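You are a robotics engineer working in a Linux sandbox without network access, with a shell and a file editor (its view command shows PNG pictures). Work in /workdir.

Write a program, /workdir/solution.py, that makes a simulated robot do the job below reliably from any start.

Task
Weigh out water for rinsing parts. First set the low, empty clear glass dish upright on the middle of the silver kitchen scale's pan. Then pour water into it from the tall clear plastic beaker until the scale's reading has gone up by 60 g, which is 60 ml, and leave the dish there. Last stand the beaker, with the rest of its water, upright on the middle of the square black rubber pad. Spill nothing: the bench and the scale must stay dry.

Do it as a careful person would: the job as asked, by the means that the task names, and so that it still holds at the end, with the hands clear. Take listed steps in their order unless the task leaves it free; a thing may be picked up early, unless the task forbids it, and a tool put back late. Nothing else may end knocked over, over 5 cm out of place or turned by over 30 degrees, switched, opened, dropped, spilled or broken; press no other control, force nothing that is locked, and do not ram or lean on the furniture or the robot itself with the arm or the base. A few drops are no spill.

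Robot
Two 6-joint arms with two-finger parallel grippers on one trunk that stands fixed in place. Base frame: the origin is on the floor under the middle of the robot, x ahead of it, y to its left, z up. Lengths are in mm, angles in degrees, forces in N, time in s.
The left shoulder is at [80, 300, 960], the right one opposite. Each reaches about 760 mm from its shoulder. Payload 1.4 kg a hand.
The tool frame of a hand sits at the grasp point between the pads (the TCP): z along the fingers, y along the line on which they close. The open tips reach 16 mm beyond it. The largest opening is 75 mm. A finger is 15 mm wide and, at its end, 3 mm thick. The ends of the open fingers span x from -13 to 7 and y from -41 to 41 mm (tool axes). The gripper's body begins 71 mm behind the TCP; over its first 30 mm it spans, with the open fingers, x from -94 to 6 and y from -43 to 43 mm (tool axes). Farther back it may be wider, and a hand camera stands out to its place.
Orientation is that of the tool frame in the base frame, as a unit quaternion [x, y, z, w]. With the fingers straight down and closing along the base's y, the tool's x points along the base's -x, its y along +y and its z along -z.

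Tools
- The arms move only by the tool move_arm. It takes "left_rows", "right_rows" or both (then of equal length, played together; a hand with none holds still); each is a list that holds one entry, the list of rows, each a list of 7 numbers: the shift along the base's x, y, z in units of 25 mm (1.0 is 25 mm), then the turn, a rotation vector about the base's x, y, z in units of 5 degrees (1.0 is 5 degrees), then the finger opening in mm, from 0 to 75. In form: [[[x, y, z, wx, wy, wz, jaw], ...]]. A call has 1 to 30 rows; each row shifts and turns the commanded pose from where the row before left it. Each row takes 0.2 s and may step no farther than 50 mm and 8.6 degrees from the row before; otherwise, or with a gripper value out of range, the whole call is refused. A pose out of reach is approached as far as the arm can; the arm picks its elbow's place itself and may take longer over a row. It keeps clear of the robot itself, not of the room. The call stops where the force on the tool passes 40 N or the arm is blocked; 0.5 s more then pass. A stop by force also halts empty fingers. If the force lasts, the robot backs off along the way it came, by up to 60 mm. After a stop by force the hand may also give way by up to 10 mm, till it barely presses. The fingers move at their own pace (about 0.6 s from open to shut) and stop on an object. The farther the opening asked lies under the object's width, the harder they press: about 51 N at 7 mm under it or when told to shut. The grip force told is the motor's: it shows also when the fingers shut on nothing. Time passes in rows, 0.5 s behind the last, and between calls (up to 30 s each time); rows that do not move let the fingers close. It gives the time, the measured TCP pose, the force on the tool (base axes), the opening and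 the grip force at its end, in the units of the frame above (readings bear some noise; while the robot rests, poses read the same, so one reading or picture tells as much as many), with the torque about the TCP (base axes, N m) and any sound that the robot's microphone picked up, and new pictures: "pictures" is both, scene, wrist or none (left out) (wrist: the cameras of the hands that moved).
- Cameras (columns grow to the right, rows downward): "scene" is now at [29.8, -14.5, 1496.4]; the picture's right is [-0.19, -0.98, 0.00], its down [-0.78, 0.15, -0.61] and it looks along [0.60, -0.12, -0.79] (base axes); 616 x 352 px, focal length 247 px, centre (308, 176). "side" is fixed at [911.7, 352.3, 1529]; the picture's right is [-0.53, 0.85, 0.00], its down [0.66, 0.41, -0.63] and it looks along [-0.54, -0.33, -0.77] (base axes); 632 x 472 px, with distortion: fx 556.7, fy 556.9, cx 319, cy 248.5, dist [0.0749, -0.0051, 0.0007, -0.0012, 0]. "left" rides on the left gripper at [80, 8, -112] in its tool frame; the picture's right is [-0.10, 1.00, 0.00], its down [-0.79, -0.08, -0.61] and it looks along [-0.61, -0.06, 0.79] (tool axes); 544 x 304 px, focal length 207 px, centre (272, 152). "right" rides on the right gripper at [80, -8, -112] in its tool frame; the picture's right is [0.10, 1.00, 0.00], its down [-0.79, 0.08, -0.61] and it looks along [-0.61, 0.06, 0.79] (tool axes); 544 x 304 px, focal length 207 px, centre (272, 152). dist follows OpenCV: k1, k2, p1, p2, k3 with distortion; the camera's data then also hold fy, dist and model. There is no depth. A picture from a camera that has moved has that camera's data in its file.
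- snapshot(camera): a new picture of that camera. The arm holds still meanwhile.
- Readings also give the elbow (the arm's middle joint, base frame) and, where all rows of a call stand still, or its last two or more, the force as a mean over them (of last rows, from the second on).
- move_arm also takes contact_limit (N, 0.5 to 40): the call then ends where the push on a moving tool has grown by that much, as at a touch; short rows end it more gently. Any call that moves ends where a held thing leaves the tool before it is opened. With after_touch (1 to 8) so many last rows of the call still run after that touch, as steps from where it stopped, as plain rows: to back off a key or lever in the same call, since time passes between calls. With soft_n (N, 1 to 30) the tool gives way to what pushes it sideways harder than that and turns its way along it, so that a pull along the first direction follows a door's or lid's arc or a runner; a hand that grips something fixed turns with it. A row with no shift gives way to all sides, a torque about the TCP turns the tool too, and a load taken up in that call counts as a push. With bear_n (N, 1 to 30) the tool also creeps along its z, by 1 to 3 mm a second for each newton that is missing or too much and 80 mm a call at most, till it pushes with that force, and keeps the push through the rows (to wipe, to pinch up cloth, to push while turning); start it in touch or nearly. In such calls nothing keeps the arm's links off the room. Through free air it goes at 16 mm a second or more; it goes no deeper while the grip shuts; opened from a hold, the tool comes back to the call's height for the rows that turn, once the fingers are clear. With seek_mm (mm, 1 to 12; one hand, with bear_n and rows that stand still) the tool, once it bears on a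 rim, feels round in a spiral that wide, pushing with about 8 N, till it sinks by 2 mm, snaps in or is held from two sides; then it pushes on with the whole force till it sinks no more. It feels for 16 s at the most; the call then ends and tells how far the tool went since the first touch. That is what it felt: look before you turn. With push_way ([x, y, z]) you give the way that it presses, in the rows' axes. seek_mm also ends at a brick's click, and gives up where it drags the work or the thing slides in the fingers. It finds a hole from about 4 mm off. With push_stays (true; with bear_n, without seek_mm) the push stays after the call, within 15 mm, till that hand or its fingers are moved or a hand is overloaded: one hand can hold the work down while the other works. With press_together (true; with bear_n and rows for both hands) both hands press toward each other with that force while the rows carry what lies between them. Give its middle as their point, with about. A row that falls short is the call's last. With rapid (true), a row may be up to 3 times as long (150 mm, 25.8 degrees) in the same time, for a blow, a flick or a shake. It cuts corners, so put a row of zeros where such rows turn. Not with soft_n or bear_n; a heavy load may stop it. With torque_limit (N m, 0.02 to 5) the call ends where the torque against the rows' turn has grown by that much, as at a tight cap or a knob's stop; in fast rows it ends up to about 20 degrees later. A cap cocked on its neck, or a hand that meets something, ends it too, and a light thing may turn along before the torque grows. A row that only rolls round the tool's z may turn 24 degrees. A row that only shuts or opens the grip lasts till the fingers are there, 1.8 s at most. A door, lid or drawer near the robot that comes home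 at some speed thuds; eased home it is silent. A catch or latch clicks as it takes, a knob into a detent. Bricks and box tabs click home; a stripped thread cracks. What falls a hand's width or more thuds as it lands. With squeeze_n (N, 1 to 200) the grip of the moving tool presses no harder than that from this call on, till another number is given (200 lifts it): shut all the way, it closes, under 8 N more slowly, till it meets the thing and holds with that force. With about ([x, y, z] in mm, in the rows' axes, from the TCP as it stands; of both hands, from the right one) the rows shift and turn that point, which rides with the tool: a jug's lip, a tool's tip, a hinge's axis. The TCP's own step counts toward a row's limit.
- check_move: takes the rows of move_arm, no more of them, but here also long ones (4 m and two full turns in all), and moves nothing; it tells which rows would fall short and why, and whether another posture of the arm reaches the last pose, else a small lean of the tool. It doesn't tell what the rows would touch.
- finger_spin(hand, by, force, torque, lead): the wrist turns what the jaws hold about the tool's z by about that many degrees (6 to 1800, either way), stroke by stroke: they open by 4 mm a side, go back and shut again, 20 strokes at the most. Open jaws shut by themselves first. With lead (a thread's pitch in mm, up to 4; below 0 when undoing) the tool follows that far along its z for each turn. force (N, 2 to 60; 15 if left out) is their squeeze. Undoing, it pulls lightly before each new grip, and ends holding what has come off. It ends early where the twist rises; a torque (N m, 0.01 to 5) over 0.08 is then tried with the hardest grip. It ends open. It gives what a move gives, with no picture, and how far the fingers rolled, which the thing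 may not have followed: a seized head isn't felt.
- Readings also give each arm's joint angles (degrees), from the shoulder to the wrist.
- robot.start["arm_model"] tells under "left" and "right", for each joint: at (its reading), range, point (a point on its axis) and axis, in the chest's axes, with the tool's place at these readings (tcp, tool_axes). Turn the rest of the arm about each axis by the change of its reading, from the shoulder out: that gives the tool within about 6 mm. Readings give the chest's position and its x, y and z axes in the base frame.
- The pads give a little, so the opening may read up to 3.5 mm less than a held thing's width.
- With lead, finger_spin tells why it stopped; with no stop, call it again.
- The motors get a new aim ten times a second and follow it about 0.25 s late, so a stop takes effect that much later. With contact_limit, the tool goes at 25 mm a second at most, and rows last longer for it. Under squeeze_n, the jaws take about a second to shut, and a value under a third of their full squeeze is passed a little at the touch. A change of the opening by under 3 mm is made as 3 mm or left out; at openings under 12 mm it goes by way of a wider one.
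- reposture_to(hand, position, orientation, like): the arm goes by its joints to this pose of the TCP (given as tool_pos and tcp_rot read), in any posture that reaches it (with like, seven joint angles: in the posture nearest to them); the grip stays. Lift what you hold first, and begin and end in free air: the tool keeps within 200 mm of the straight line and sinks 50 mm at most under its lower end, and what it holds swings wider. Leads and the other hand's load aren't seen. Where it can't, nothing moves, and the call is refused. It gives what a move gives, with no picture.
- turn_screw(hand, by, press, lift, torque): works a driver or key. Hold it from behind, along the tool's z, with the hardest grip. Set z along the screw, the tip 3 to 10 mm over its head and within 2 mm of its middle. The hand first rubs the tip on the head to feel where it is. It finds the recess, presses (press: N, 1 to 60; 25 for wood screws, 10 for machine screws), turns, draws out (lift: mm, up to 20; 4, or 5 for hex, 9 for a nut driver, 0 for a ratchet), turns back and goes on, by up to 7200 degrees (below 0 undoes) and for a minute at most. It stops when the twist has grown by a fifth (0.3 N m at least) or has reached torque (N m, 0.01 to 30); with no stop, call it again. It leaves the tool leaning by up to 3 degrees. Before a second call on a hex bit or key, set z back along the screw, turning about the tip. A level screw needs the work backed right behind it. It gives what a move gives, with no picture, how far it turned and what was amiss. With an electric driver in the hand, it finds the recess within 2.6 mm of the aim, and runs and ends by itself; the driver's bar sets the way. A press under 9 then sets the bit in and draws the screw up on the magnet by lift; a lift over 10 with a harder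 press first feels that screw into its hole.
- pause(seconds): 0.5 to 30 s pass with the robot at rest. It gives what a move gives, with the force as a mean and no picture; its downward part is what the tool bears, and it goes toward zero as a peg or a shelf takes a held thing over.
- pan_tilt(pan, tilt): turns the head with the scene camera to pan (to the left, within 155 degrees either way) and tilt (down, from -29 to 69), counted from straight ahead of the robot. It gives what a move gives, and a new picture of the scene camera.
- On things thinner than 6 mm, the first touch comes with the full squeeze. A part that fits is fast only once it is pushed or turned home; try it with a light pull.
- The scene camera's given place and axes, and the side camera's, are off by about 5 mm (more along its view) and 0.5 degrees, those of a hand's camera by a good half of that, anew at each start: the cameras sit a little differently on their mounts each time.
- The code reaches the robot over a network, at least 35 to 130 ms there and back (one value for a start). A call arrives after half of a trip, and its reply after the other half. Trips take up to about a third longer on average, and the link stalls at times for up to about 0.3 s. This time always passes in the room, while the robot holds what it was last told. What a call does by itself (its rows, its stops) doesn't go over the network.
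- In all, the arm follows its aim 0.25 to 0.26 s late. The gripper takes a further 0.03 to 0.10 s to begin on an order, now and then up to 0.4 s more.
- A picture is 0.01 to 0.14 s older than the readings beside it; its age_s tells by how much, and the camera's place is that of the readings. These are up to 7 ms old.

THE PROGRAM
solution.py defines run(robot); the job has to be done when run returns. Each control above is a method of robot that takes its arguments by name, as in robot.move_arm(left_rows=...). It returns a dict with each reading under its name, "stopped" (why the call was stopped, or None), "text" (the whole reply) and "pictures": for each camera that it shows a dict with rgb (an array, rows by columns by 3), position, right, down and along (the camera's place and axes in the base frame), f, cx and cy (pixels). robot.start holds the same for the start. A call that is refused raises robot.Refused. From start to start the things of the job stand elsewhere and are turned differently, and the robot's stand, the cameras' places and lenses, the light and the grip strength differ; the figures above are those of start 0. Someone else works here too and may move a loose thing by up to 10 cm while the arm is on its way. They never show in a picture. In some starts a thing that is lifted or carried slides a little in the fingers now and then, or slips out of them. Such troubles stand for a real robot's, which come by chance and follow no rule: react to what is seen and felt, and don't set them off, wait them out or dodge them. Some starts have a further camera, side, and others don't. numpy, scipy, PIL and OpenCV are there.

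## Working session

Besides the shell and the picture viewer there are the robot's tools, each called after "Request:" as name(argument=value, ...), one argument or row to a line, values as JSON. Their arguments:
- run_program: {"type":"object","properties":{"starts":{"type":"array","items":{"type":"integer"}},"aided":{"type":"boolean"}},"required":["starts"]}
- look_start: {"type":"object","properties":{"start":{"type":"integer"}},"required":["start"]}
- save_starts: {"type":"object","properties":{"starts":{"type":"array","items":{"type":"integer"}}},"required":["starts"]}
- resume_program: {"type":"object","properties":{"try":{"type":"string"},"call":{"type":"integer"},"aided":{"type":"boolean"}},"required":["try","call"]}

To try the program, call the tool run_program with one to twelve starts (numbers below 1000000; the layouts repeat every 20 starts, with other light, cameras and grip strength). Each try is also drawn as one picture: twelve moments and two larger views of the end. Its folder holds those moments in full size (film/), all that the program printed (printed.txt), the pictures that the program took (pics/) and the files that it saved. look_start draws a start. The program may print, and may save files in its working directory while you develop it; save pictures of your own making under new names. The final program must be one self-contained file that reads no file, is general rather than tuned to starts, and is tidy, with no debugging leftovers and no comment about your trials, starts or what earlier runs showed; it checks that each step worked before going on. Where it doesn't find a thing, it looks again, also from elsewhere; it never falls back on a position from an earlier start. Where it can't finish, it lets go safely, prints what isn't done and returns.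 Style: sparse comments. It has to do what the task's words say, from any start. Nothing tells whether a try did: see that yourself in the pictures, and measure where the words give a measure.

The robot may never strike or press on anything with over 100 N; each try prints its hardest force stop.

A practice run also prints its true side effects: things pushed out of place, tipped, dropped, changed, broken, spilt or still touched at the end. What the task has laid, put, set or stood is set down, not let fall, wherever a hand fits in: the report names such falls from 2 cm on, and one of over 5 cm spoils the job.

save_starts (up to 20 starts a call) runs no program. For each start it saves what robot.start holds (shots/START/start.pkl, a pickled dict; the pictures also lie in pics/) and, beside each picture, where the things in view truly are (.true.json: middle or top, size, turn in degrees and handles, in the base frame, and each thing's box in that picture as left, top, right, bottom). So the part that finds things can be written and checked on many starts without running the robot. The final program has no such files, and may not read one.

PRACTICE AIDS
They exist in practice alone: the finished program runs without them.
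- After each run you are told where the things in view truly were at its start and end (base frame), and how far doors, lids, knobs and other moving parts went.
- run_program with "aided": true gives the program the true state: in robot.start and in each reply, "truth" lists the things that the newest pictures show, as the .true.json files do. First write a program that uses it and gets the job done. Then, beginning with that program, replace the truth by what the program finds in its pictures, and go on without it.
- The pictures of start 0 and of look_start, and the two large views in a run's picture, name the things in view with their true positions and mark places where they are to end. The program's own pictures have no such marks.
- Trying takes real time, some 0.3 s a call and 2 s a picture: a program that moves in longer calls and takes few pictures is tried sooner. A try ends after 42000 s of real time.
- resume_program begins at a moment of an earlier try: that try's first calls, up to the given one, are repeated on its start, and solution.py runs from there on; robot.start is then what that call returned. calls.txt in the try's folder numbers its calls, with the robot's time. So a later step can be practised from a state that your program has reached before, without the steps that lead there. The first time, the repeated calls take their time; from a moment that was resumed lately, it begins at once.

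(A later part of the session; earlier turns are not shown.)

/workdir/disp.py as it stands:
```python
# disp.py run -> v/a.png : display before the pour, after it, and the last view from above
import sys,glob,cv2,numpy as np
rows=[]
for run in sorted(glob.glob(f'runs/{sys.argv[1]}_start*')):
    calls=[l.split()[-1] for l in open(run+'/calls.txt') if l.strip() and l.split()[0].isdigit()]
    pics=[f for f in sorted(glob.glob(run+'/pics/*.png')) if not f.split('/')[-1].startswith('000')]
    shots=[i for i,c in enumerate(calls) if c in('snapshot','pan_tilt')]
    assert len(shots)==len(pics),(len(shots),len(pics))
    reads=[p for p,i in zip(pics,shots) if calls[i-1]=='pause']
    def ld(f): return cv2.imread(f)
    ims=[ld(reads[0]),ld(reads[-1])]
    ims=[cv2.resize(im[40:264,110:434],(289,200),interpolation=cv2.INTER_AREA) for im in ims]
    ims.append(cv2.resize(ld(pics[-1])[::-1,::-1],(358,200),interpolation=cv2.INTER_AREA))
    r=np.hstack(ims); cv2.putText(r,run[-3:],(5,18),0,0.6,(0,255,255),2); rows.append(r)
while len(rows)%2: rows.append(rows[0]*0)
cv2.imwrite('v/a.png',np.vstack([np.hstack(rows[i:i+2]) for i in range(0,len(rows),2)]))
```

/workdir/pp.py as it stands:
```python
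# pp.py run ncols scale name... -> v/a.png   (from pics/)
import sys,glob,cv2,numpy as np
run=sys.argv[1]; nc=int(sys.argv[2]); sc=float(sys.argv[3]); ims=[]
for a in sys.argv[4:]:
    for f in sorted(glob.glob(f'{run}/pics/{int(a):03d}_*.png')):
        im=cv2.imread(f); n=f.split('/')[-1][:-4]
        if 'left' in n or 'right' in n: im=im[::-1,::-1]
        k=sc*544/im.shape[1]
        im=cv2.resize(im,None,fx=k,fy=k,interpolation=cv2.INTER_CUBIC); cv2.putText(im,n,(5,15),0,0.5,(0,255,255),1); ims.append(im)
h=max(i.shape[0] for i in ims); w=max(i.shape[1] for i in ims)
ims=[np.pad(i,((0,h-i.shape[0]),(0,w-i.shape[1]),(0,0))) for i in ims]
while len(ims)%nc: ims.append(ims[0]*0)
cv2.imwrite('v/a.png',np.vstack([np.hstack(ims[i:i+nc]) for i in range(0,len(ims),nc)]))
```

View /workdir/v/a.png

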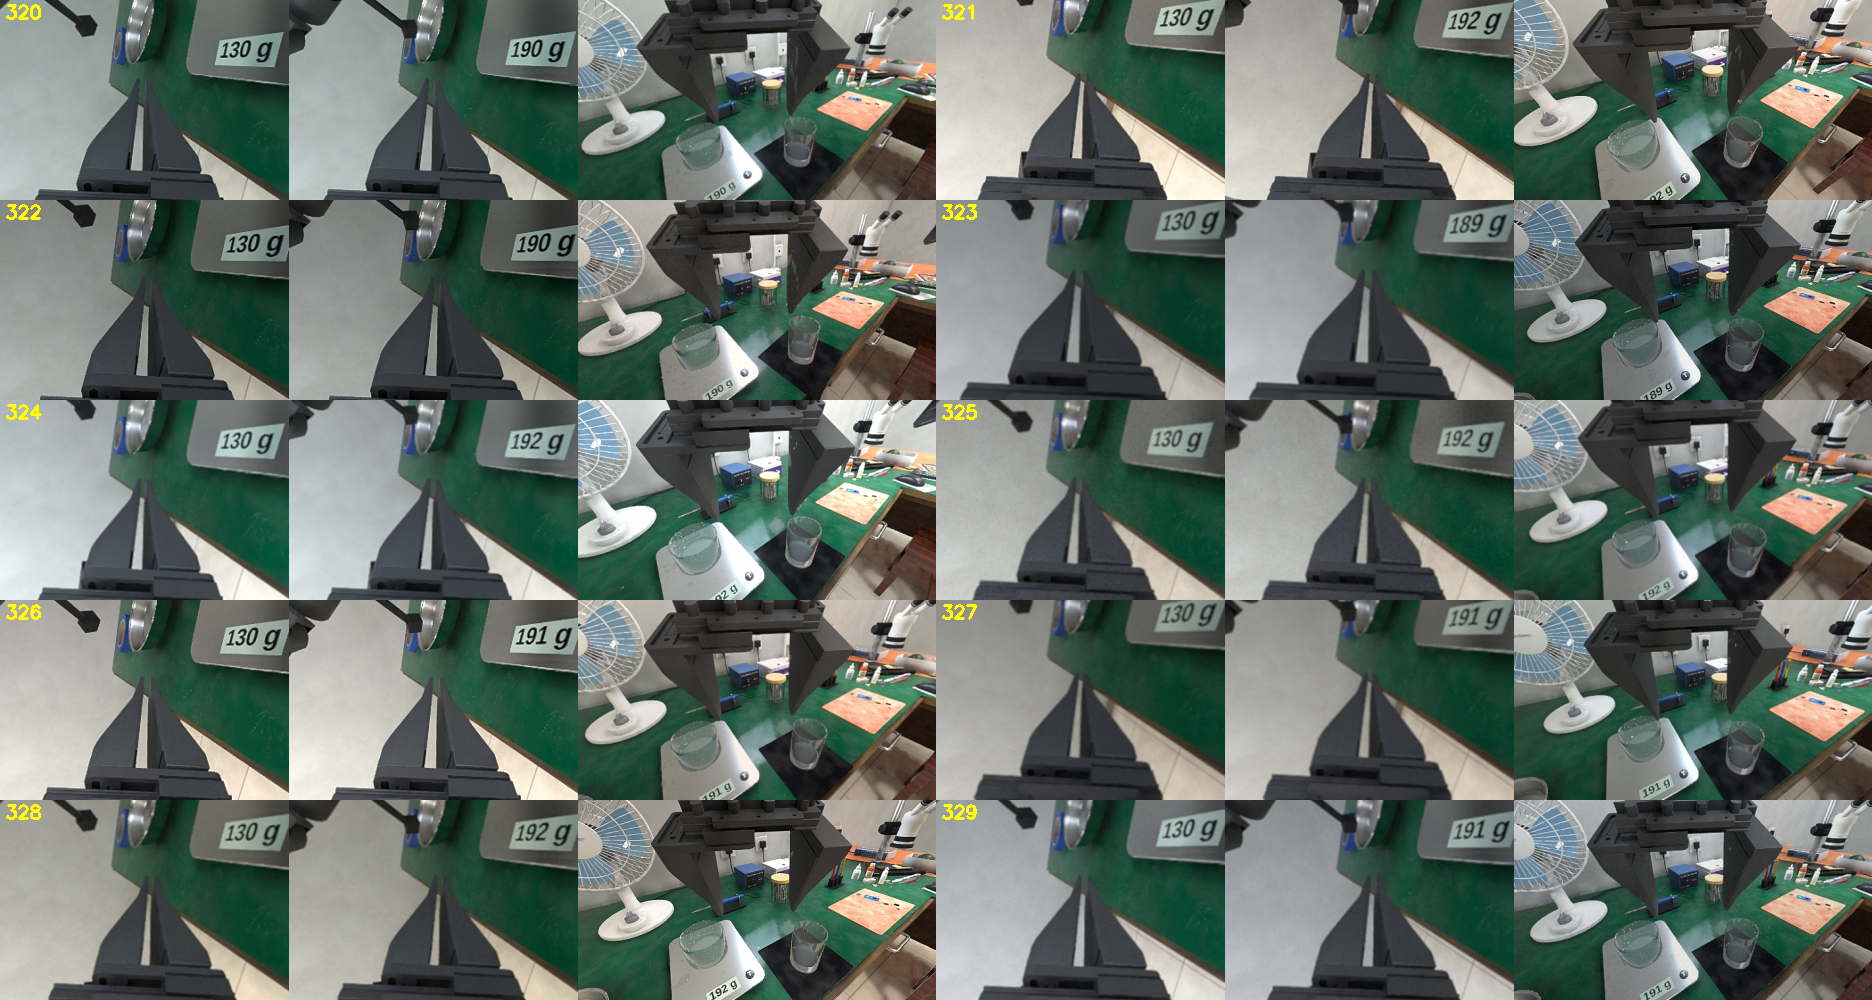

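Request:
run_program(
  starts=[330,331,332,333,334,335,336,337,338,339],
)

```text
start 330: the program ran to its end; ended at 258 s after 187 calls; force stops 0; side effects: none; picture: runs/032_start330/film.png
truly, at the start (base frame, mm): glass rinsing dish middle [678.0, -112.0, 790.0], turned 2.0 degrees; kitchen scale pan top [638.0, 80.0, 778.0], turned -90.0 degrees; plastic water beaker middle [522.0, -273.0, 808.0], turned 85.0 degrees; black rubber pad middle [510.0, -100.0, 760.0], turned 180.0 degrees; steel parts dish middle [590.0, 320.0, 781.0], turned 180.0 degrees; kitchen scale tare button middle [534.0, 25.0, 779.0], slid to -0.0 (shut 0.0, open 2.0); masking tape middle [570.0, 550.0, 772.0], turned 180.0 degrees; salmon soldering mat middle [525.0, -448.0, 761.0], turned 180.0 degrees
truly, at the end (base frame, mm): glass rinsing dish middle [644.0, 79.0, 808.0], turned 14.0 degrees; kitchen scale pan top [638.0, 80.0, 778.0], turned -90.0 degrees; plastic water beaker middle [515.0, -103.0, 809.0], turned 91.0 degrees; black rubber pad middle [510.0, -100.0, 760.0], turned 180.0 degrees; kitchen scale tare button middle [534.0, 25.0, 779.0], slid to -0.0 (shut 0.0, open 2.0); kitchen scale middle [620.0, 80.0, 769.0], turned -90.0 degrees; salmon soldering mat middle [525.0, -448.0, 761.0], turned 180.0 degrees; blue repaired board middle [550.0, -510.0, 764.0], turned -168.0 degrees; red precision screwdriver middle [697.0, -475.0, 819.0], turned 180.0 degrees; blue precision screwdriver middle [697.0, -503.0, 819.0], turned 180.0 degrees; yellow precision screwdriver middle [697.0, -531.0, 819.0], turned 180.0 degrees; steel parts dish middle [590.0, 317.0, 781.0], turned 176.0 degrees; yellow oil bottle cap middle [584.0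, -668.0, 828.0], turned 180.0 degrees; blue soldering iron middle [805.0, -2.0, 794.0], turned 180.0 degrees; top bench drawer middle [629.0, 121.0, 646.0], slid to 0.0 (shut 0.0, open 340.0); black driver stand middle [695.0, -500.0, 781.0], turned 180.0 degrees
truly, parts that move: kitchen scale tare button slides from 0 (shut) to 2 (open) mm: -0 at the start, -0 to -0 on the way, -0 at the end; top bench drawer slides from 0 (shut) to 340 (open) mm: 0 at the start, 0 to 0 on the way, 0 at the end; shallow bench drawer slides from 0 (shut) to 340 (open) mm: 0 at the start, 0 to 0 on the way, 0 at the end; soldering heat knob turns from 0 (shut) to 90 (open) degrees: 0 at the start, 0 to 0 on the way, 0 at the end; desk fan speed dial turns from 0 (shut) to 120 (open) degrees: 0 at the start, 0 to 0 on the way, 0 at the end; middle bench drawer slides from 0 (shut) to 340 (open) mm: 0 at the start, 0 to 0 on the way, 0 at the end; desk fan vanes turns from 0 (shut) to 180 (open) degrees: -0 at the start, -0 to -0 on the way, -0 at the end
Done: the reading went up by 61 g.

start 331: the program ran to its end; ended at 236 s after 180 calls; force stops 0; side effects: none; picture: runs/032_start331/film.png
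truly, at the start (base frame, mm): glass rinsing dish middle [601.0, -27.0, 790.0], turned -99.0 degrees; kitchen scale pan top [588.0, 130.0, 778.0], turned -90.0 degrees; plastic water beaker middle [467.0, -215.0, 808.0], turned 66.0 degrees; black rubber pad middle [447.0, -66.0, 760.0], turned 100.0 degrees; steel parts dish middle [540.0, 370.0, 781.0], turned 180.0 degrees; kitchen scale tare button middle [484.0, 75.0, 779.0], slid to -0.0 (shut 0.0, open 2.0); kitchen scale middle [570.0, 130.0, 769.0], turned -90.0 degrees; salmon soldering mat middle [475.0, -398.0, 761.0], turned 180.0 degrees; black memory chip middle [452.0, -454.0, 763.0], turned -149.0 degrees; square processor chip middle [430.0, -475.0, 763.0], turned -172.0 degrees
truly, at the end (base frame, mm): glass rinsing dish middle [591.0, 129.0, 808.0], turned -92.0 degrees; kitchen scale pan top [588.0, 130.0, 778.0], turned -90.0 degrees; plastic water beaker middle [443.0, -64.0, 809.0], turned 76.0 degrees; black rubber pad middle [447.0, -66.0, 760.0], turned 100.0 degrees; kitchen scale tare button middle [484.0, 75.0, 779.0], slid to -0.0 (shut 0.0, open 2.0); kitchen scale middle [570.0, 130.0, 769.0], turned -90.0 degrees; black memory chip middle [452.0, -454.0, 763.0], turned -149.0 degrees; square processor chip middle [430.0, -475.0, 763.0], turned -172.0 degrees; salmon soldering mat middle [475.0, -398.0, 761.0], turned 180.0 degrees; blue repaired board middle [500.0, -460.0, 764.0], turned -168.0 degrees; cut shield lid middle [540.0, -450.0, 763.0], turned -103.0 degrees; red precision screwdriver middle [647.0, -425.0, 819.0], turned 180.0 degrees; blue precision screwdriver middle [647.0, -453.0, 819.0], turned 180.0 degrees; yellow oil bottle cap middle [534.0, -618.0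, 828.0], turned 180.0 degrees; yellow precision screwdriver middle [647.0, -481.0, 819.0], turned 180.0 degrees; yellow oil bottle middle [534.0, -618.0, 786.0], turned 180.0 degrees
truly, parts that move: kitchen scale tare button slides from 0 (shut) to 2 (open) mm: -0 at the start, -0 to -0 on the way, -0 at the end; soldering heat knob turns from 0 (shut) to 90 (open) degrees: 0 at the start, 0 to 0 on the way, 0 at the end; top bench drawer slides from 0 (shut) to 340 (open) mm: 0 at the start, 0 to 0 on the way, 0 at the end; desk fan speed dial turns from 0 (shut) to 120 (open) degrees: 0 at the start, 0 to 0 on the way, 0 at the end; shallow bench drawer slides from 0 (shut) to 340 (open) mm: 0 at the start, 0 to 0 on the way, 0 at the end; desk fan vanes turns from 0 (shut) to 180 (open) degrees: -0 at the start, -0 to -0 on the way, -0 at the end; middle bench drawer slides from 0 (shut) to 340 (open) mm: 0 at the start, 0 to 0 on the way, 0 at the end
Done: the reading went up by 60 g.

start 332: the program ran to its end; ended at 262 s after 194 calls; force stops 0; side effects: none; picture: runs/032_start332/film.png
truly, at the start (base frame, mm): glass rinsing dish middle [687.0, -27.0, 790.0], turned 2.0 degrees; kitchen scale pan top [638.0, 180.0, 778.0], turned -90.0 degrees; plastic water beaker middle [494.0, -174.0, 808.0], turned 64.0 degrees; black rubber pad middle [514.0, -17.0, 760.0], turned 85.0 degrees; kitchen scale tare button middle [534.0, 125.0, 779.0], slid to -0.0 (shut 0.0, open 2.0); steel parts dish middle [590.0, 420.0, 781.0], turned 180.0 degrees; salmon soldering mat middle [525.0, -348.0, 761.0], turned 180.0 degrees; kitchen scale middle [620.0, 180.0, 769.0], turned -90.0 degrees; square processor chip middle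 [480.0, -425.0, 763.0], turned -172.0 degrees
truly, at the end (base frame, mm): glass rinsing dish middle [637.0, 182.0, 808.0], turned -33.0 degrees; kitchen scale pan top [638.0, 180.0, 778.0], turned -90.0 degrees; plastic water beaker middle [512.0, -17.0, 809.0], turned 77.0 degrees; black rubber pad middle [514.0, -17.0, 760.0], turned 85.0 degrees; kitchen scale tare button middle [534.0, 125.0, 779.0], slid to -0.0 (shut 0.0, open 2.0); kitchen scale middle [620.0, 180.0, 769.0], turned -90.0 degrees; square processor chip middle [480.0, -425.0, 763.0], turned -172.0 degrees; salmon soldering mat middle [525.0, -348.0, 761.0], turned 180.0 degrees; blue repaired board middle [550.0, -410.0, 764.0], turned -168.0 degrees; yellow oil bottle cap middle [584.0, -568.0, 828.0], turned 180.0 degrees; cut shield lid middle [590.0, -400.0, 763.0], turned -103.0 degrees; yellow oil bottle middle [584.0, -568.0, 786.0], turned 180.0 degrees; small shield plate middle [549.0, -574.0, 760.0], turned 180.0 degrees; amber flux bottle cap middle [599.0, -618.0, 820.0], turned 180.0 degrees; left mouse button middle [451.0, -671.0, 781.0], slid to -0.0 (shut 0.0, open 1.0); blue precision screwdriver middle [697.0, -403.0, 819.0], turned 180.0 degrees
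truly, parts that move: kitchen scale tare button slides from 0 (shut) to 2 (open) mm: -0 at the start, -0 to -0 on the way, -0 at the end; left mouse button slides from 0 (shut) to 1 (open) mm: -0 at the start, -0 to -0 on the way, -0 at the end; shallow bench drawer slides from 0 (shut) to 340 (open) mm: 0 at the start, 0 to 0 on the way, 0 at the end; soldering heat knob turns from 0 (shut) to 90 (open) degrees: 0 at the start, 0 to 0 on the way, 0 at the end; top bench drawer slides from 0 (shut) to 340 (open) mm: 0 at the start, 0 to 0 on the way, 0 at the end; desk fan speed dial turns from 0 (shut) to 120 (open) degrees: 0 at the start, 0 to 0 on the way, 0 at the end; desk fan vanes turns from 0 (shut) to 180 (open) degrees: -0 at the start, -0 to -0 on the way, -0 at the end; middle bench drawer slides from 0 (shut) to 340 (open) mm: 0 at the start, 0 to 0 on the way, 0 at the end
Done: the reading went up by 60 g.

start 333: the program ran to its end; ended at 444 s after 309 calls; force stops 0; side effects: none; picture: runs/032_start333/film.png
truly, at the start (base frame, mm): glass rinsing dish middle [681.0, -126.0, 790.0], turned -89.0 degrees; kitchen scale pan top [638.0, 80.0, 778.0], turned -90.0 degrees; plastic water beaker middle [571.0, -247.0, 808.0], turned -106.0 degrees; black rubber pad middle [510.0, -100.0, 760.0], turned 180.0 degrees; steel parts dish middle [590.0, 320.0, 781.0], turned 180.0 degrees; kitchen scale tare button middle [534.0, 25.0, 779.0], slid to -0.0 (shut 0.0, open 2.0); masking tape middle [570.0, 550.0, 772.0], turned 180.0 degrees
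truly, at the end (base frame, mm): glass rinsing dish middle [641.0, 81.0, 808.0], turned -73.0 degrees; kitchen scale pan top [638.0, 80.0, 778.0], turned -90.0 degrees; plastic water beaker middle [509.0, -101.0, 809.0], turned -18.0 degrees; black rubber pad middle [510.0, -100.0, 760.0], turned 180.0 degrees; kitchen scale tare button middle [534.0, 25.0, 779.0], slid to -0.0 (shut 0.0, open 2.0); kitchen scale middle [620.0, 80.0, 769.0], turned -90.0 degrees; tiny power chip middle [468.0, -500.0, 763.0], turned -126.0 degrees; salmon soldering mat middle [525.0, -448.0, 761.0], turned 180.0 degrees; black memory chip middle [502.0, -504.0, 763.0], turned -149.0 degrees; blue repaired board middle [550.0, -510.0, 764.0], turned -168.0 degrees; red precision screwdriver middle [697.0, -475.0, 819.0], turned 180.0 degrees; blue precision screwdriver middle [697.0, -503.0, 819.0], turned 180.0 degrees; steel parts dish middle [590.0, 320.0, 781.0], turned 180.0 degrees; blue soldering iron middle [805.0, -2.0, 794.0], turned 180.0 degrees; top bench drawer middle [629.0, 121.0, 646.0], slid to 0.0 (shut 0.0, open 340.0); yellow precision screwdriver middle [697.0, -531.0, 819.0], turned 180.0 degrees
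truly, parts that move: kitchen scale tare button slides from 0 (shut) to 2 (open) mm: -0 at the start, -0 to -0 on the way, -0 at the end; top bench drawer slides from 0 (shut) to 340 (open) mm: 0 at the start, 0 to 0 on the way, 0 at the end; soldering heat knob turns from 0 (shut) to 90 (open) degrees: 0 at the start, 0 to 0 on the way, 0 at the end; curing start key slides from 0 (shut) to 2 (open) mm: -0 at the start, -0 to -0 on the way, -0 at the end; desk fan speed dial turns from 0 (shut) to 120 (open) degrees: 0 at the start, 0 to 0 on the way, 0 at the end; middle bench drawer slides from 0 (shut) to 340 (open) mm: 0 at the start, 0 to 0 on the way, 0 at the end; desk fan vanes turns from 0 (shut) to 180 (open) degrees: -0 at the start, -0 to -0 on the way, -0 at the end; shallow bench drawer slides from 0 (shut) to 340 (open) mm: 0 at the start, 0 to 0 on the way, 0 at the end
Looking again, since the dish is not where it was.
Done: the reading went up by 59 g.

start 334: the program ran to its end; ended at 274 s after 193 calls; force stops 0; side effects: none; picture: runs/032_start334/film.png
truly, at the start (base frame, mm): glass rinsing dish middle [582.0, -40.0, 790.0], turned 91.0 degrees; kitchen scale pan top [588.0, 180.0, 778.0], turned -90.0 degrees; plastic water beaker middle [507.0, -171.0, 808.0], turned 59.0 degrees; black rubber pad middle [447.0, -5.0, 760.0], turned -98.0 degrees; kitchen scale tare button middle [484.0, 125.0, 779.0], slid to -0.0 (shut 0.0, open 2.0); kitchen scale middle [570.0, 180.0, 769.0], turned -90.0 degrees; salmon soldering mat middle [475.0, -348.0, 761.0], turned -180.0 degrees
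truly, at the end (base frame, mm): glass rinsing dish middle [586.0, 183.0, 808.0], turned 116.0 degrees; kitchen scale pan top [588.0, 180.0, 778.0], turned -90.0 degrees; plastic water beaker middle [445.0, -2.0, 809.0], turned 50.0 degrees; black rubber pad middle [447.0, -5.0, 760.0], turned -98.0 degrees; kitchen scale tare button middle [484.0, 125.0, 779.0], slid to -0.0 (shut 0.0, open 2.0); kitchen scale middle [570.0, 180.0, 769.0], turned -90.0 degrees; blue repaired board middle [500.0, -410.0, 764.0], turned -168.0 degrees; salmon soldering mat middle [475.0, -348.0, 761.0], turned -180.0 degrees; yellow oil bottle cap middle [535.0, -568.0, 828.0], turned -180.0 degrees; yellow oil bottle middle [535.0, -568.0, 786.0], turned -180.0 degrees; blue precision screwdriver middle [647.0, -402.0, 819.0], turned 180.0 degrees; yellow precision screwdriver middle [647.0, -430.0, 819.0], turned 180.0 degrees; red precision screwdriver middle [647.0, -374.0, 819.0], turned 180.0 degrees; rosin bottle cap middle [600.0, -598.0, 829.0], turned -180.0 degrees; glue bottle cap middle [632.0, -544.0, 824.0], turned 180.0 degrees; white flux paste tub middle [574.0, -551.0, 769.0], turned 152.0 degrees
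truly, parts that move: kitchen scale tare button slides from 0 (shut) to 2 (open) mm: -0 at the start, -0 to -0 on the way, -0 at the end; top bench drawer slides from 0 (shut) to 340 (open) mm: 0 at the start, 0 to 0 on the way, 0 at the end; desk fan vanes turns from 0 (shut) to 180 (open) degrees: -0 at the start, -0 to -0 on the way, -0 at the end; shallow bench drawer slides from 0 (shut) to 340 (open) mm: 0 at the start, 0 to 0 on the way, 0 at the end; soldering heat knob turns from 0 (shut) to 90 (open) degrees: 0 at the start, 0 to 0 on the way, 0 at the end; curing start key slides from 0 (shut) to 2 (open) mm: -0 at the start, -0 to -0 on the way, -0 at the end; desk fan speed dial turns from 0 (shut) to 120 (open) degrees: 0 at the start, 0 to 0 on the way, 0 at the end; left mouse button slides from 0 (shut) to 1 (open) mm: -0 at the start, -0 to -0 on the way, -0 at the end
Done: the reading went up by 61 g.

start 335: the program ran to its end; ended at 255 s after 190 calls; force stops 0; side effects: none; picture: runs/032_start335/film.png
truly, at the start (base frame, mm): glass rinsing dish middle [673.0, -46.0, 790.0], turned -68.0 degrees; kitchen scale pan top [638.0, 130.0, 778.0], turned -90.0 degrees; plastic water beaker middle [536.0, -179.0, 808.0], turned -106.0 degrees; black rubber pad middle [510.0, -50.0, 760.0], turned -180.0 degrees; steel parts dish middle [590.0, 370.0, 781.0], turned 180.0 degrees; kitchen scale tare button middle [534.0, 75.0, 779.0], slid to -0.0 (shut 0.0, open 2.0); kitchen scale middle [620.0, 130.0, 769.0], turned -90.0 degrees
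truly, at the end (base frame, mm): glass rinsing dish middle [636.0, 133.0, 808.0], turned -94.0 degrees; kitchen scale pan top [638.0, 130.0, 778.0], turned -90.0 degrees; plastic water beaker middle [507.0, -46.0, 809.0], turned -97.0 degrees; black rubber pad middle [510.0, -50.0, 760.0], turned 180.0 degrees; kitchen scale tare button middle [534.0, 75.0, 779.0], slid to -0.0 (shut 0.0, open 2.0); kitchen scale middle [620.0, 130.0, 769.0], turned -90.0 degrees; square processor chip middle [480.0, -475.0, 763.0], turned -172.0 degrees; salmon soldering mat middle [525.0, -398.0, 761.0], turned -180.0 degrees; blue repaired board middle [550.0, -460.0, 764.0], turned -168.0 degrees; cut shield lid middle [590.0, -450.0, 763.0], turned -103.0 degrees; yellow oil bottle cap middle [585.0, -618.0, 828.0], turned -180.0 degrees; red precision screwdriver middle [697.0, -424.0, 819.0], turned 180.0 degrees; blue precision screwdriver middle [697.0, -452.0, 819.0], turned 180.0 degrees; yellow precision screwdriver middle [697.0, -480.0, 819.0], turned 180.0 degrees; yellow oil bottle middle [585.0, -618.0, 786.0], turned -180.0 degrees; small shield plate middle [549.0, -623.0, 760.0], turned -180.0 degrees
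truly, parts that move: kitchen scale tare button slides from 0 (shut) to 2 (open) mm: -0 at the start, -0 to -0 on the way, -0 at the end; soldering heat knob turns from 0 (shut) to 90 (open) degrees: 0 at the start, 0 to 0 on the way, 0 at the end; top bench drawer slides from 0 (shut) to 340 (open) mm: 0 at the start, 0 to 0 on the way, 0 at the end; desk fan speed dial turns from 0 (shut) to 120 (open) degrees: 0 at the start, 0 to 0 on the way, 0 at the end; desk fan vanes turns from 0 (shut) to 180 (open) degrees: -0 at the start, -0 to -0 on the way, -0 at the end; shallow bench drawer slides from 0 (shut) to 340 (open) mm: 0 at the start, 0 to 0 on the way, 0 at the end; middle bench drawer slides from 0 (shut) to 340 (open) mm: 0 at the start, 0 to 0 on the way, 0 at the end
Done: the reading went up by 61 g.

start 336: the program ran to its end; ended at 265 s after 195 calls; force stops 0; side effects: none; picture: runs/032_start336/film.png
truly, at the start (base frame, mm): glass rinsing dish middle [648.0, -158.0, 790.0], turned 7.0 degrees; kitchen scale pan top [638.0, 130.0, 778.0], turned -90.0 degrees; plastic water beaker middle [496.0, -189.0, 808.0], turned 28.0 degrees; black rubber pad middle [508.0, -62.0, 760.0], turned 3.0 degrees; steel parts dish middle [590.0, 370.0, 781.0], turned 180.0 degrees; kitchen scale tare button middle [534.0, 75.0, 779.0], slid to -0.0 (shut 0.0, open 2.0); salmon soldering mat middle [525.0, -398.0, 761.0], turned 180.0 degrees; kitchen scale middle [620.0, 130.0, 769.0], turned -90.0 degrees; square processor chip middle [480.0, -475.0, 763.0], turned -172.0 degrees
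truly, at the end (base frame, mm): glass rinsing dish middle [637.0, 135.0, 808.0], turned 62.0 degrees; kitchen scale pan top [638.0, 130.0, 778.0], turned -90.0 degrees; plastic water beaker middle [505.0, -61.0, 809.0], turned 38.0 degrees; black rubber pad middle [508.0, -62.0, 760.0], turned 3.0 degrees; kitchen scale tare button middle [534.0, 75.0, 779.0], slid to -0.0 (shut 0.0, open 2.0); kitchen scale middle [620.0, 130.0, 769.0], turned -90.0 degrees; square processor chip middle [480.0, -475.0, 763.0], turned -172.0 degrees; salmon soldering mat middle [525.0, -398.0, 761.0], turned 180.0 degrees; blue repaired board middle [550.0, -460.0, 764.0], turned -168.0 degrees; cut shield lid middle [590.0, -450.0, 763.0], turned -103.0 degrees; yellow oil bottle cap middle [584.0, -618.0, 828.0], turned 180.0 degrees; red precision screwdriver middle [697.0, -425.0, 819.0], turned 180.0 degrees; blue precision screwdriver middle [697.0, -453.0, 819.0], turned 180.0 degrees; yellow precision screwdriver middle [697.0, -481.0, 819.0], turned 180.0 degrees; yellow oil bottle middle [584.0, -618.0, 786.0], turned 180.0 degrees; blue soldering iron middle [805.0, 48.0, 794.0], turned 180.0 degrees
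truly, parts that move: kitchen scale tare button slides from 0 (shut) to 2 (open) mm: -0 at the start, -0 to -0 on the way, -0 at the end; soldering heat knob turns from 0 (shut) to 90 (open) degrees: 0 at the start, 0 to 0 on the way, 0 at the end; curing start key slides from 0 (shut) to 2 (open) mm: -0 at the start, -0 to -0 on the way, -0 at the end; shallow bench drawer slides from 0 (shut) to 340 (open) mm: 0 at the start, 0 to 0 on the way, 0 at the end; top bench drawer slides from 0 (shut) to 340 (open) mm: 0 at the start, 0 to 0 on the way, 0 at the end; desk fan speed dial turns from 0 (shut) to 120 (open) degrees: 0 at the start, 0 to 0 on the way, 0 at the end; middle bench drawer slides from 0 (shut) to 340 (open) mm: 0 at the start, 0 to 0 on the way, 0 at the end; desk fan vanes turns from 0 (shut) to 180 (open) degrees: -0 at the start, -0 to -0 on the way, -0 at the end
Done: the reading went up by 61 g.

start 337: the program ran to its end; ended at 309 s after 229 calls; force stops 0; side effects: none; picture: runs/032_start337/film.png
truly, at the start (base frame, mm): glass rinsing dish middle [698.0, -57.0, 790.0], turned 80.0 degrees; kitchen scale pan top [688.0, 130.0, 778.0], turned -90.0 degrees; plastic water beaker middle [514.0, -230.0, 808.0], turned -20.0 degrees; black rubber pad middle [560.0, -50.0, 760.0], turned 180.0 degrees; phone screen middle [166.0, -750.0, 767.0], turned to -0.0 degrees (shut 0.0, open 115.0); black smartphone middle [166.0, -750.0, 763.0], turned 172.0 degrees; square processor chip middle [530.0, -475.0, 763.0], turned -172.0 degrees; black memory chip middle [552.0, -454.0, 763.0], turned -149.0 degrees; patterned cloth scrap middle [449.0, -720.0, 760.0], its own corners [[525.0, -706.0, 760.0],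 [414.0, -651.0, 760.0], [373.0, -734.0, 760.0], [485.0, -788.0, 760.0]], 100% lying open; black computer mouse middle [473.0, -724.0, 777.0], turned 158.0 degrees; left mouse button middle [501.0, -721.0, 781.0], slid to -0.0 (shut 0.0, open 1.0); steel parts dish middle [640.0, 370.0, 781.0], turned 180.0 degrees; kitchen scale tare button middle [584.0, 75.0, 779.0], slid to -0.0 (shut 0.0, open 2.0); salmon soldering mat middle [575.0, -398.0, 761.0], turned 180.0 degrees; right mouse button middle [490.0, -749.0, 780.0], slid to -0.0 (shut 0.0, open 1.0); blue repaired board middle [600.0, -460.0, 764.0], turned -168.0 degrees
truly, at the end (base frame, mm): glass rinsing dish middle [691.0, 127.0, 808.0], turned 110.0 degrees; kitchen scale pan top [688.0, 130.0, 778.0], turned -90.0 degrees; plastic water beaker middle [554.0, -45.0, 809.0], turned -6.0 degrees; black rubber pad middle [560.0, -50.0, 760.0], turned 180.0 degrees; kitchen scale tare button middle [584.0, 75.0, 779.0], slid to -0.0 (shut 0.0, open 2.0); kitchen scale middle [670.0, 130.0, 769.0], turned -90.0 degrees; square processor chip middle [530.0, -475.0, 763.0], turned -172.0 degrees; black memory chip middle [552.0, -454.0, 763.0], turned -149.0 degrees; salmon soldering mat middle [575.0, -398.0, 761.0], turned 180.0 degrees; blue repaired board middle [600.0, -460.0, 764.0], turned -168.0 degrees; cut shield lid middle [640.0, -450.0, 763.0], turned -103.0 degrees; steel parts dish middle [640.0, 370.0, 781.0], turned 180.0 degrees; yellow oil bottle cap middle [634.0, -618.0, 828.0], turned 180.0 degrees; top bench drawer middle [679.0, 171.0, 646.0], slid to 0.0 (shut 0.0, open 340.0); small shield plate middle [599.0, -624.0, 760.0], turned 180.0 degrees; yellow oil bottle middle [634.0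, -618.0, 786.0], turned 180.0 degrees
truly, parts that move: phone screen turns from 0 (shut) to 115 (open) degrees: -0 at the start, -0 to -0 on the way, -0 at the end; left mouse button slides from 0 (shut) to 1 (open) mm: -0 at the start, -0 to -0 on the way, -0 at the end; kitchen scale tare button slides from 0 (shut) to 2 (open) mm: -0 at the start, -0 to -0 on the way, -0 at the end; right mouse button slides from 0 (shut) to 1 (open) mm: -0 at the start, -0 to -0 on the way, -0 at the end; top bench drawer slides from 0 (shut) to 340 (open) mm: 0 at the start, 0 to 0 on the way, 0 at the end; soldering heat knob turns from 0 (shut) to 90 (open) degrees: 0 at the start, 0 to 0 on the way, 0 at the end; desk fan speed dial turns from 0 (shut) to 120 (open) degrees: 0 at the start, 0 to 0 on the way, 0 at the end; middle bench drawer slides from 0 (shut) to 340 (open) mm: 0 at the start, 0 to 0 on the way, 0 at the end
Done: the reading went up by 61 g.

start 338: the program ran to its end; ended at 503 s after 362 calls; force stops 0; side effects: none; picture: runs/032_start338/film.png
truly, at the start (base frame, mm): glass rinsing dish middle [598.0, -22.0, 790.0], turned -90.0 degrees; kitchen scale pan top [588.0, 130.0, 778.0], turned -90.0 degrees; plastic water beaker middle [462.0, -215.0, 808.0], turned -165.0 degrees; black rubber pad middle [460.0, -50.0, 760.0], turned 180.0 degrees; steel parts dish middle [540.0, 370.0, 781.0], turned 180.0 degrees; kitchen scale tare button middle [484.0, 75.0, 779.0], slid to -0.0 (shut 0.0, open 2.0); kitchen scale middle [570.0, 130.0, 769.0], turned -90.0 degrees
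truly, at the end (base frame, mm): glass rinsing dish middle [589.0, 130.0, 808.0], turned -73.0 degrees; kitchen scale pan top [588.0, 130.0, 778.0], turned -90.0 degrees; plastic water beaker middle [463.0, -59.0, 809.0], turned -149.0 degrees; black rubber pad middle [460.0, -50.0, 760.0], turned 180.0 degrees; kitchen scale tare button middle [484.0, 75.0, 779.0], slid to -0.0 (shut 0.0, open 2.0); kitchen scale middle [570.0, 130.0, 769.0], turned -90.0 degrees; square processor chip middle [430.0, -475.0, 763.0], turned -172.0 degrees; black memory chip middle [452.0, -454.0, 763.0], turned -149.0 degrees; salmon soldering mat middle [475.0, -398.0, 761.0], turned 180.0 degrees; blue repaired board middle [500.0, -460.0, 764.0], turned -168.0 degrees; cut shield lid middle [540.0, -450.0, 763.0], turned -103.0 degrees; yellow oil bottle cap middle [534.0, -618.0, 828.0], turned 180.0 degrees; red precision screwdriver middle [647.0, -425.0, 819.0], turned 180.0 degrees; blue precision screwdriver middle [647.0, -453.0, 819.0], turned 180.0 degrees; yellow precision screwdriver middle [647.0, -481.0, 819.0], turned 180.0 degrees; yellow oil bottle middle [534.0, -618.0, 786.0], turned 180.0 degrees
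truly, parts that move: kitchen scale tare button slides from 0 (shut) to 2 (open) mm: -0 at the start, -0 to -0 on the way, -0 at the end; top bench drawer slides from 0 (shut) to 340 (open) mm: 0 at the start, 0 to 0 on the way, 0 at the end; soldering heat knob turns from 0 (shut) to 90 (open) degrees: 0 at the start, 0 to 0 on the way, 0 at the end; desk fan speed dial turns from 0 (shut) to 120 (open) degrees: 0 at the start, 0 to 0 on the way, 0 at the end; shallow bench drawer slides from 0 (shut) to 340 (open) mm: 0 at the start, 0 to 0 on the way, 0 at the end; desk fan vanes turns from 0 (shut) to 180 (open) degrees: -0 at the start, -0 to -0 on the way, -0 at the end; middle bench drawer slides from 0 (shut) to 340 (open) mm: 0 at the start, 0 to 0 on the way, 0 at the end
Looking again, since the left arm stopped: stopped in row 7 (left hand): the held thing left the tool; the commanded pose is now the measured one.
Looking again, since the dish is not where it was.
Done: the reading went up by 60 g.

start 339: the program ran to its end; ended at 327 s after 244 calls; force stops 0; side effects: none; picture: runs/032_start339/film.png
truly, at the start (base frame, mm): glass rinsing dish middle [635.0, -29.0, 790.0], turned 64.0 degrees; kitchen scale pan top [588.0, 130.0, 778.0], turned -90.0 degrees; plastic water beaker middle [475.0, -176.0, 808.0], turned -8.0 degrees; black rubber pad middle [460.0, -50.0, 760.0], turned 180.0 degrees; steel parts dish middle [540.0, 370.0, 781.0], turned 180.0 degrees; kitchen scale tare button middle [484.0, 75.0, 779.0], slid to -0.0 (shut 0.0, open 2.0); salmon soldering mat middle [475.0, -398.0, 761.0], turned 180.0 degrees; kitchen scale middle [570.0, 130.0, 769.0], turned -90.0 degrees; black memory chip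 middle [452.0, -454.0, 763.0], turned -149.0 degrees; square processor chip middle [430.0, -475.0, 763.0], turned -172.0 degrees; blue repaired board middle [500.0, -460.0, 764.0], turned -168.0 degrees
truly, at the end (base frame, mm): glass rinsing dish middle [595.0, 131.0, 808.0], turned 81.0 degrees; kitchen scale pan top [588.0, 130.0, 778.0], turned -90.0 degrees; plastic water beaker middle [453.0, -42.0, 809.0], turned -7.0 degrees; black rubber pad middle [460.0, -50.0, 760.0], turned 180.0 degrees; kitchen scale tare button middle [484.0, 75.0, 779.0], slid to -0.0 (shut 0.0, open 2.0); kitchen scale middle [570.0, 130.0, 769.0], turned -90.0 degrees; black memory chip middle [452.0, -454.0, 763.0], turned -149.0 degrees; square processor chip middle [430.0, -475.0, 763.0], turned -172.0 degrees; salmon soldering mat middle [475.0, -398.0, 761.0], turned 180.0 degrees; blue repaired board middle [500.0, -460.0, 764.0], turned -168.0 degrees; cut shield lid middle [540.0, -450.0, 763.0], turned -103.0 degrees; red precision screwdriver middle [647.0, -425.0, 819.0], turned 180.0 degrees; blue precision screwdriver middle [647.0, -453.0, 819.0], turned 180.0 degrees; yellow oil bottle cap middle [534.0, -618.0, 828.0], turned 180.0 degrees; yellow precision screwdriver middle [647.0, -481.0, 819.0], turned 180.0 degrees; yellow oil bottle middle [534.0, -618.0, 786.0], turned 180.0 degrees
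truly, parts that move: kitchen scale tare button slides from 0 (shut) to 2 (open) mm: -0 at the start, -0 to -0 on the way, -0 at the end; soldering heat knob turns from 0 (shut) to 90 (open) degrees: 0 at the start, 0 to 0 on the way, 0 at the end; top bench drawer slides from 0 (shut) to 340 (open) mm: 0 at the start, 0 to 0 on the way, 0 at the end; desk fan speed dial turns from 0 (shut) to 120 (open) degrees: 0 at the start, 0 to 0 on the way, 0 at the end; shallow bench drawer slides from 0 (shut) to 340 (open) mm: 0 at the start, 0 to 0 on the way, 0 at the end; desk fan vanes turns from 0 (shut) to 180 (open) degrees: -0 at the start, -0 to -0 on the way, -0 at the end; middle bench drawer slides from 0 (shut) to 340 (open) mm: 0 at the start, 0 to 0 on the way, 0 at the end
Done: the reading went up by 61 g.
```

```bash
cd /workdir && python3 disp.py 032; for s in 333 338 339; do echo $s; ls runs/032_start$s/pics/*.png | sed 's#.*/##; s/.png//; s/_left/L/; s/_right/R/; s/_scene/S/' | tr '\n' ' '; echo; done
```

```text
333
000L 000R 000S 000_side 002L 005R 006S 008L 011L 015R 017R 020R 022R 026R 030R 033R 035R 039R 042R 045R 047R 057L 061R 065R 067R 070R 072R 075R 077R 081R 091L 095L 099L 102L 104L 107L 110L 112L 114L 117L 120L 122L 127L 135R 137R 140R 143R 145L 154R 156R 158L 167R 169R 171L 180R 182R 184L 193R 195R 197L 203L 206L 209L 211L 215L 222S 224L 226L 230R 233L 235L 238L 241L 245L 247L 250L 252L 254L 256L 261R 263R 265L 272R 274R 276L 283R 285R 287L 295R 297R 299L 308R 310R 313R 315R 321L 323L 325L 327L 329L 331L 338L 345L 347L 
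338
000L 000R 000S 000_side 002L 005R 006S 008L 010L 015R 017R 020R 024L 027L 031L 033L 036L 039L 047S 049L 051L 056R 058R 062L 064L 068L 072L 079L 081L 085L 087L 093L 101L 104L 107L 112L 115L 118L 120L 122L 125L 127L 129L 132L 134L 139L 147R 149R 152R 154R 157L 165R 168R 170L 179R 181R 183L 192R 194R 196L 201R 203R 205L 212L 216L 219L 227S 229L 231L 234R 238L 240L 242L 245L 250L 253L 255L 257L 259L 262L 266R 268R 270L 276R 278R 280L 285R 287R 289L 298R 300R 302L 310R 312R 315L 321R 323R 325L 333R 335R 338L 346R 348R 350L 357R 360R 362L 367R 369R 372R 374R 380L 383L 385L 387L 389L 391L 394L 402L 404L 
339
000L 000R 000S 000_side 002L 005R 006S 008L 011L 015R 017R 020R 024L 027L 031L 033L 037L 040L 043L 046L 049L 052L 054L 058L 067L 069L 073L 075L 077L 080L 083L 087L 094L 102L 104L 108L 110L 112L 115L 118L 122L 125L 133L 136L 139L 141L 144L 146L 148L 150L 153L 155L 157L 160L 162L 167L 172R 175R 178R 180R 182L 191R 193R 195L 204R 206R 208L 217R 219R 221L 230R 232R 234L 243R 245R 248R 250R 256L 259L 262L 264L 266L 268L 270L 278L 280L 
```

View /workdir/v/a.png

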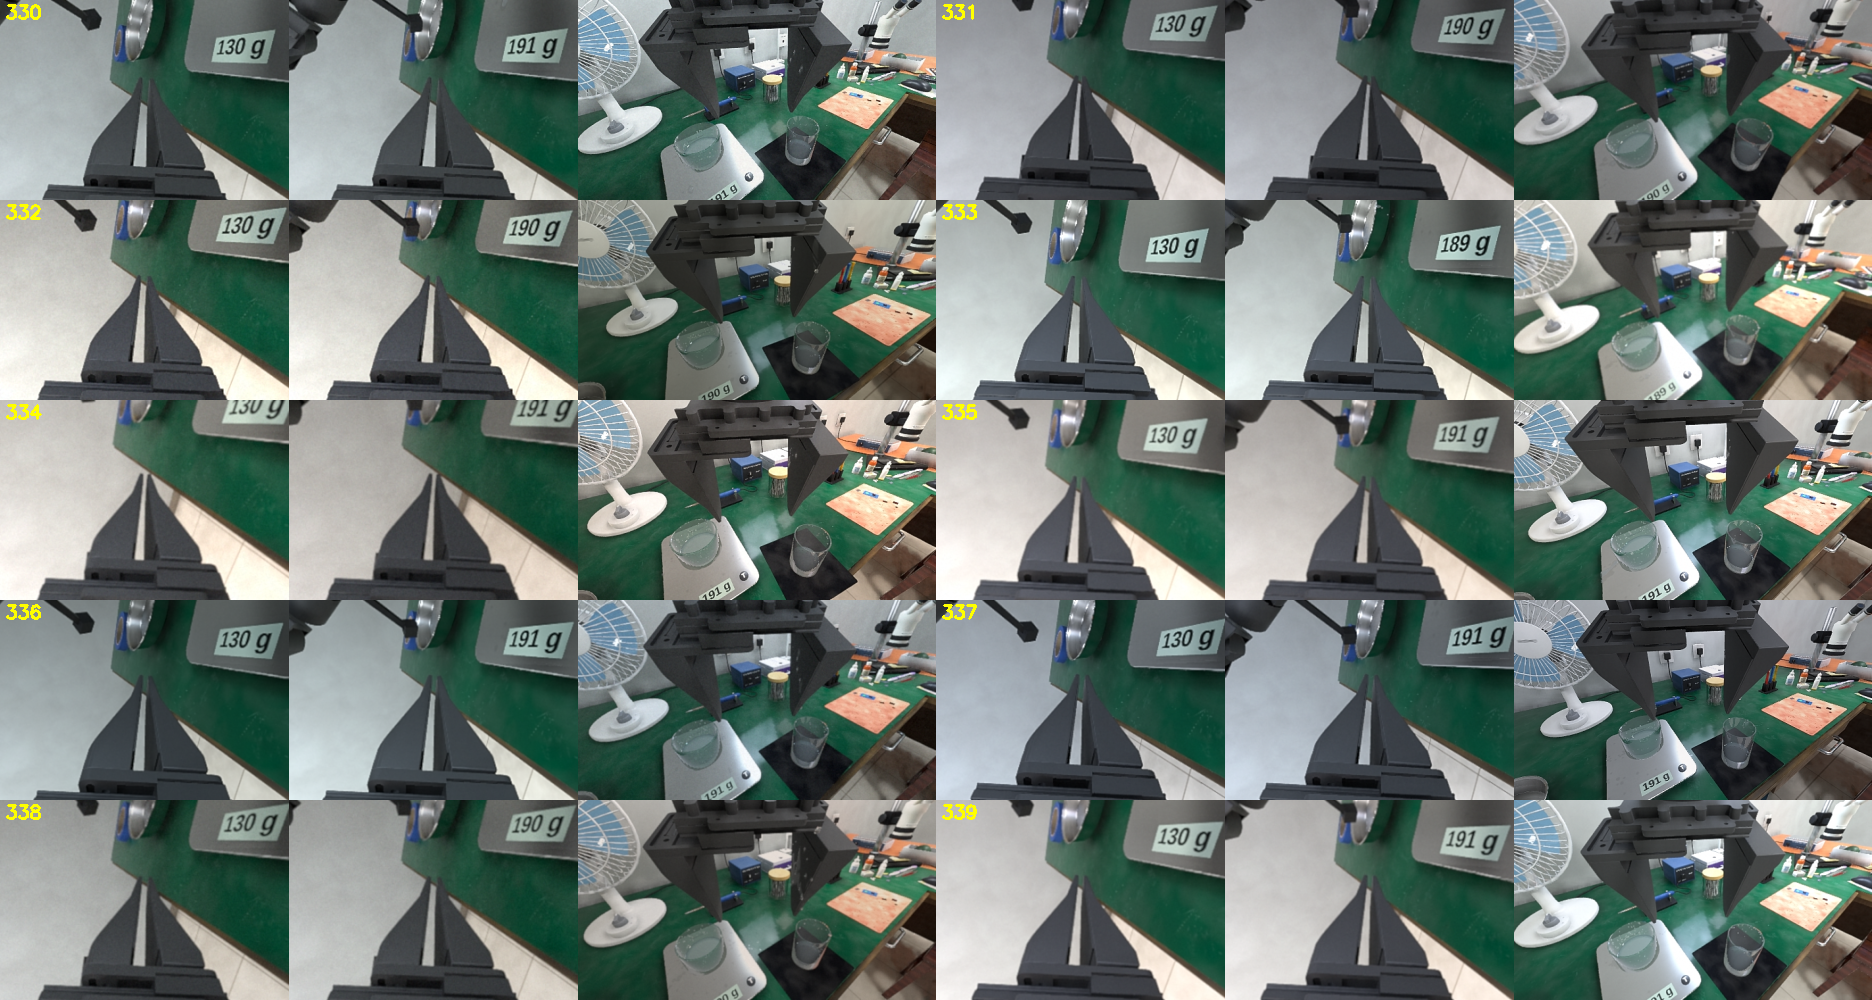

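```bash
cd /workdir && python3 pp.py runs/032_start333 3 1.0 171 184 197 && cp v/a.png v/b.png && python3 pp.py runs/032_start338 3 1.0 183 196 205 36 39 47 && python3 -c "
import cv2,numpy as np
a=cv2.imread('v/b.png');b=cv2.imread('v/a.png');cv2.imwrite('v/a.png',np.vstack([a,b]))"; ls runs/032_start330/pics/*.png | sed 's#.*/##; s/.png//; s/_left/L/; s/_right/R/; s/_scene/S/' | tr '\n' ' '
```

```text
000L 000R 000S 000_side 002L 005R 006S 008L 011L 015R 017R 020R 022R 026R 029R 035R 038R 041R 045R 047R 050R 060L 063L 066L 069L 072L 075L 077L 081L 083L 086L 089L 092L 094L 099L 107R 109R 113R 115R 117L 124R 126R 129L 138R 140R 142L 151R 153R 155L 164R 166R 169L 177R 180R 183R 185R 191L 194L 196L 199L 202L 204L 207L 215L 217L 
```

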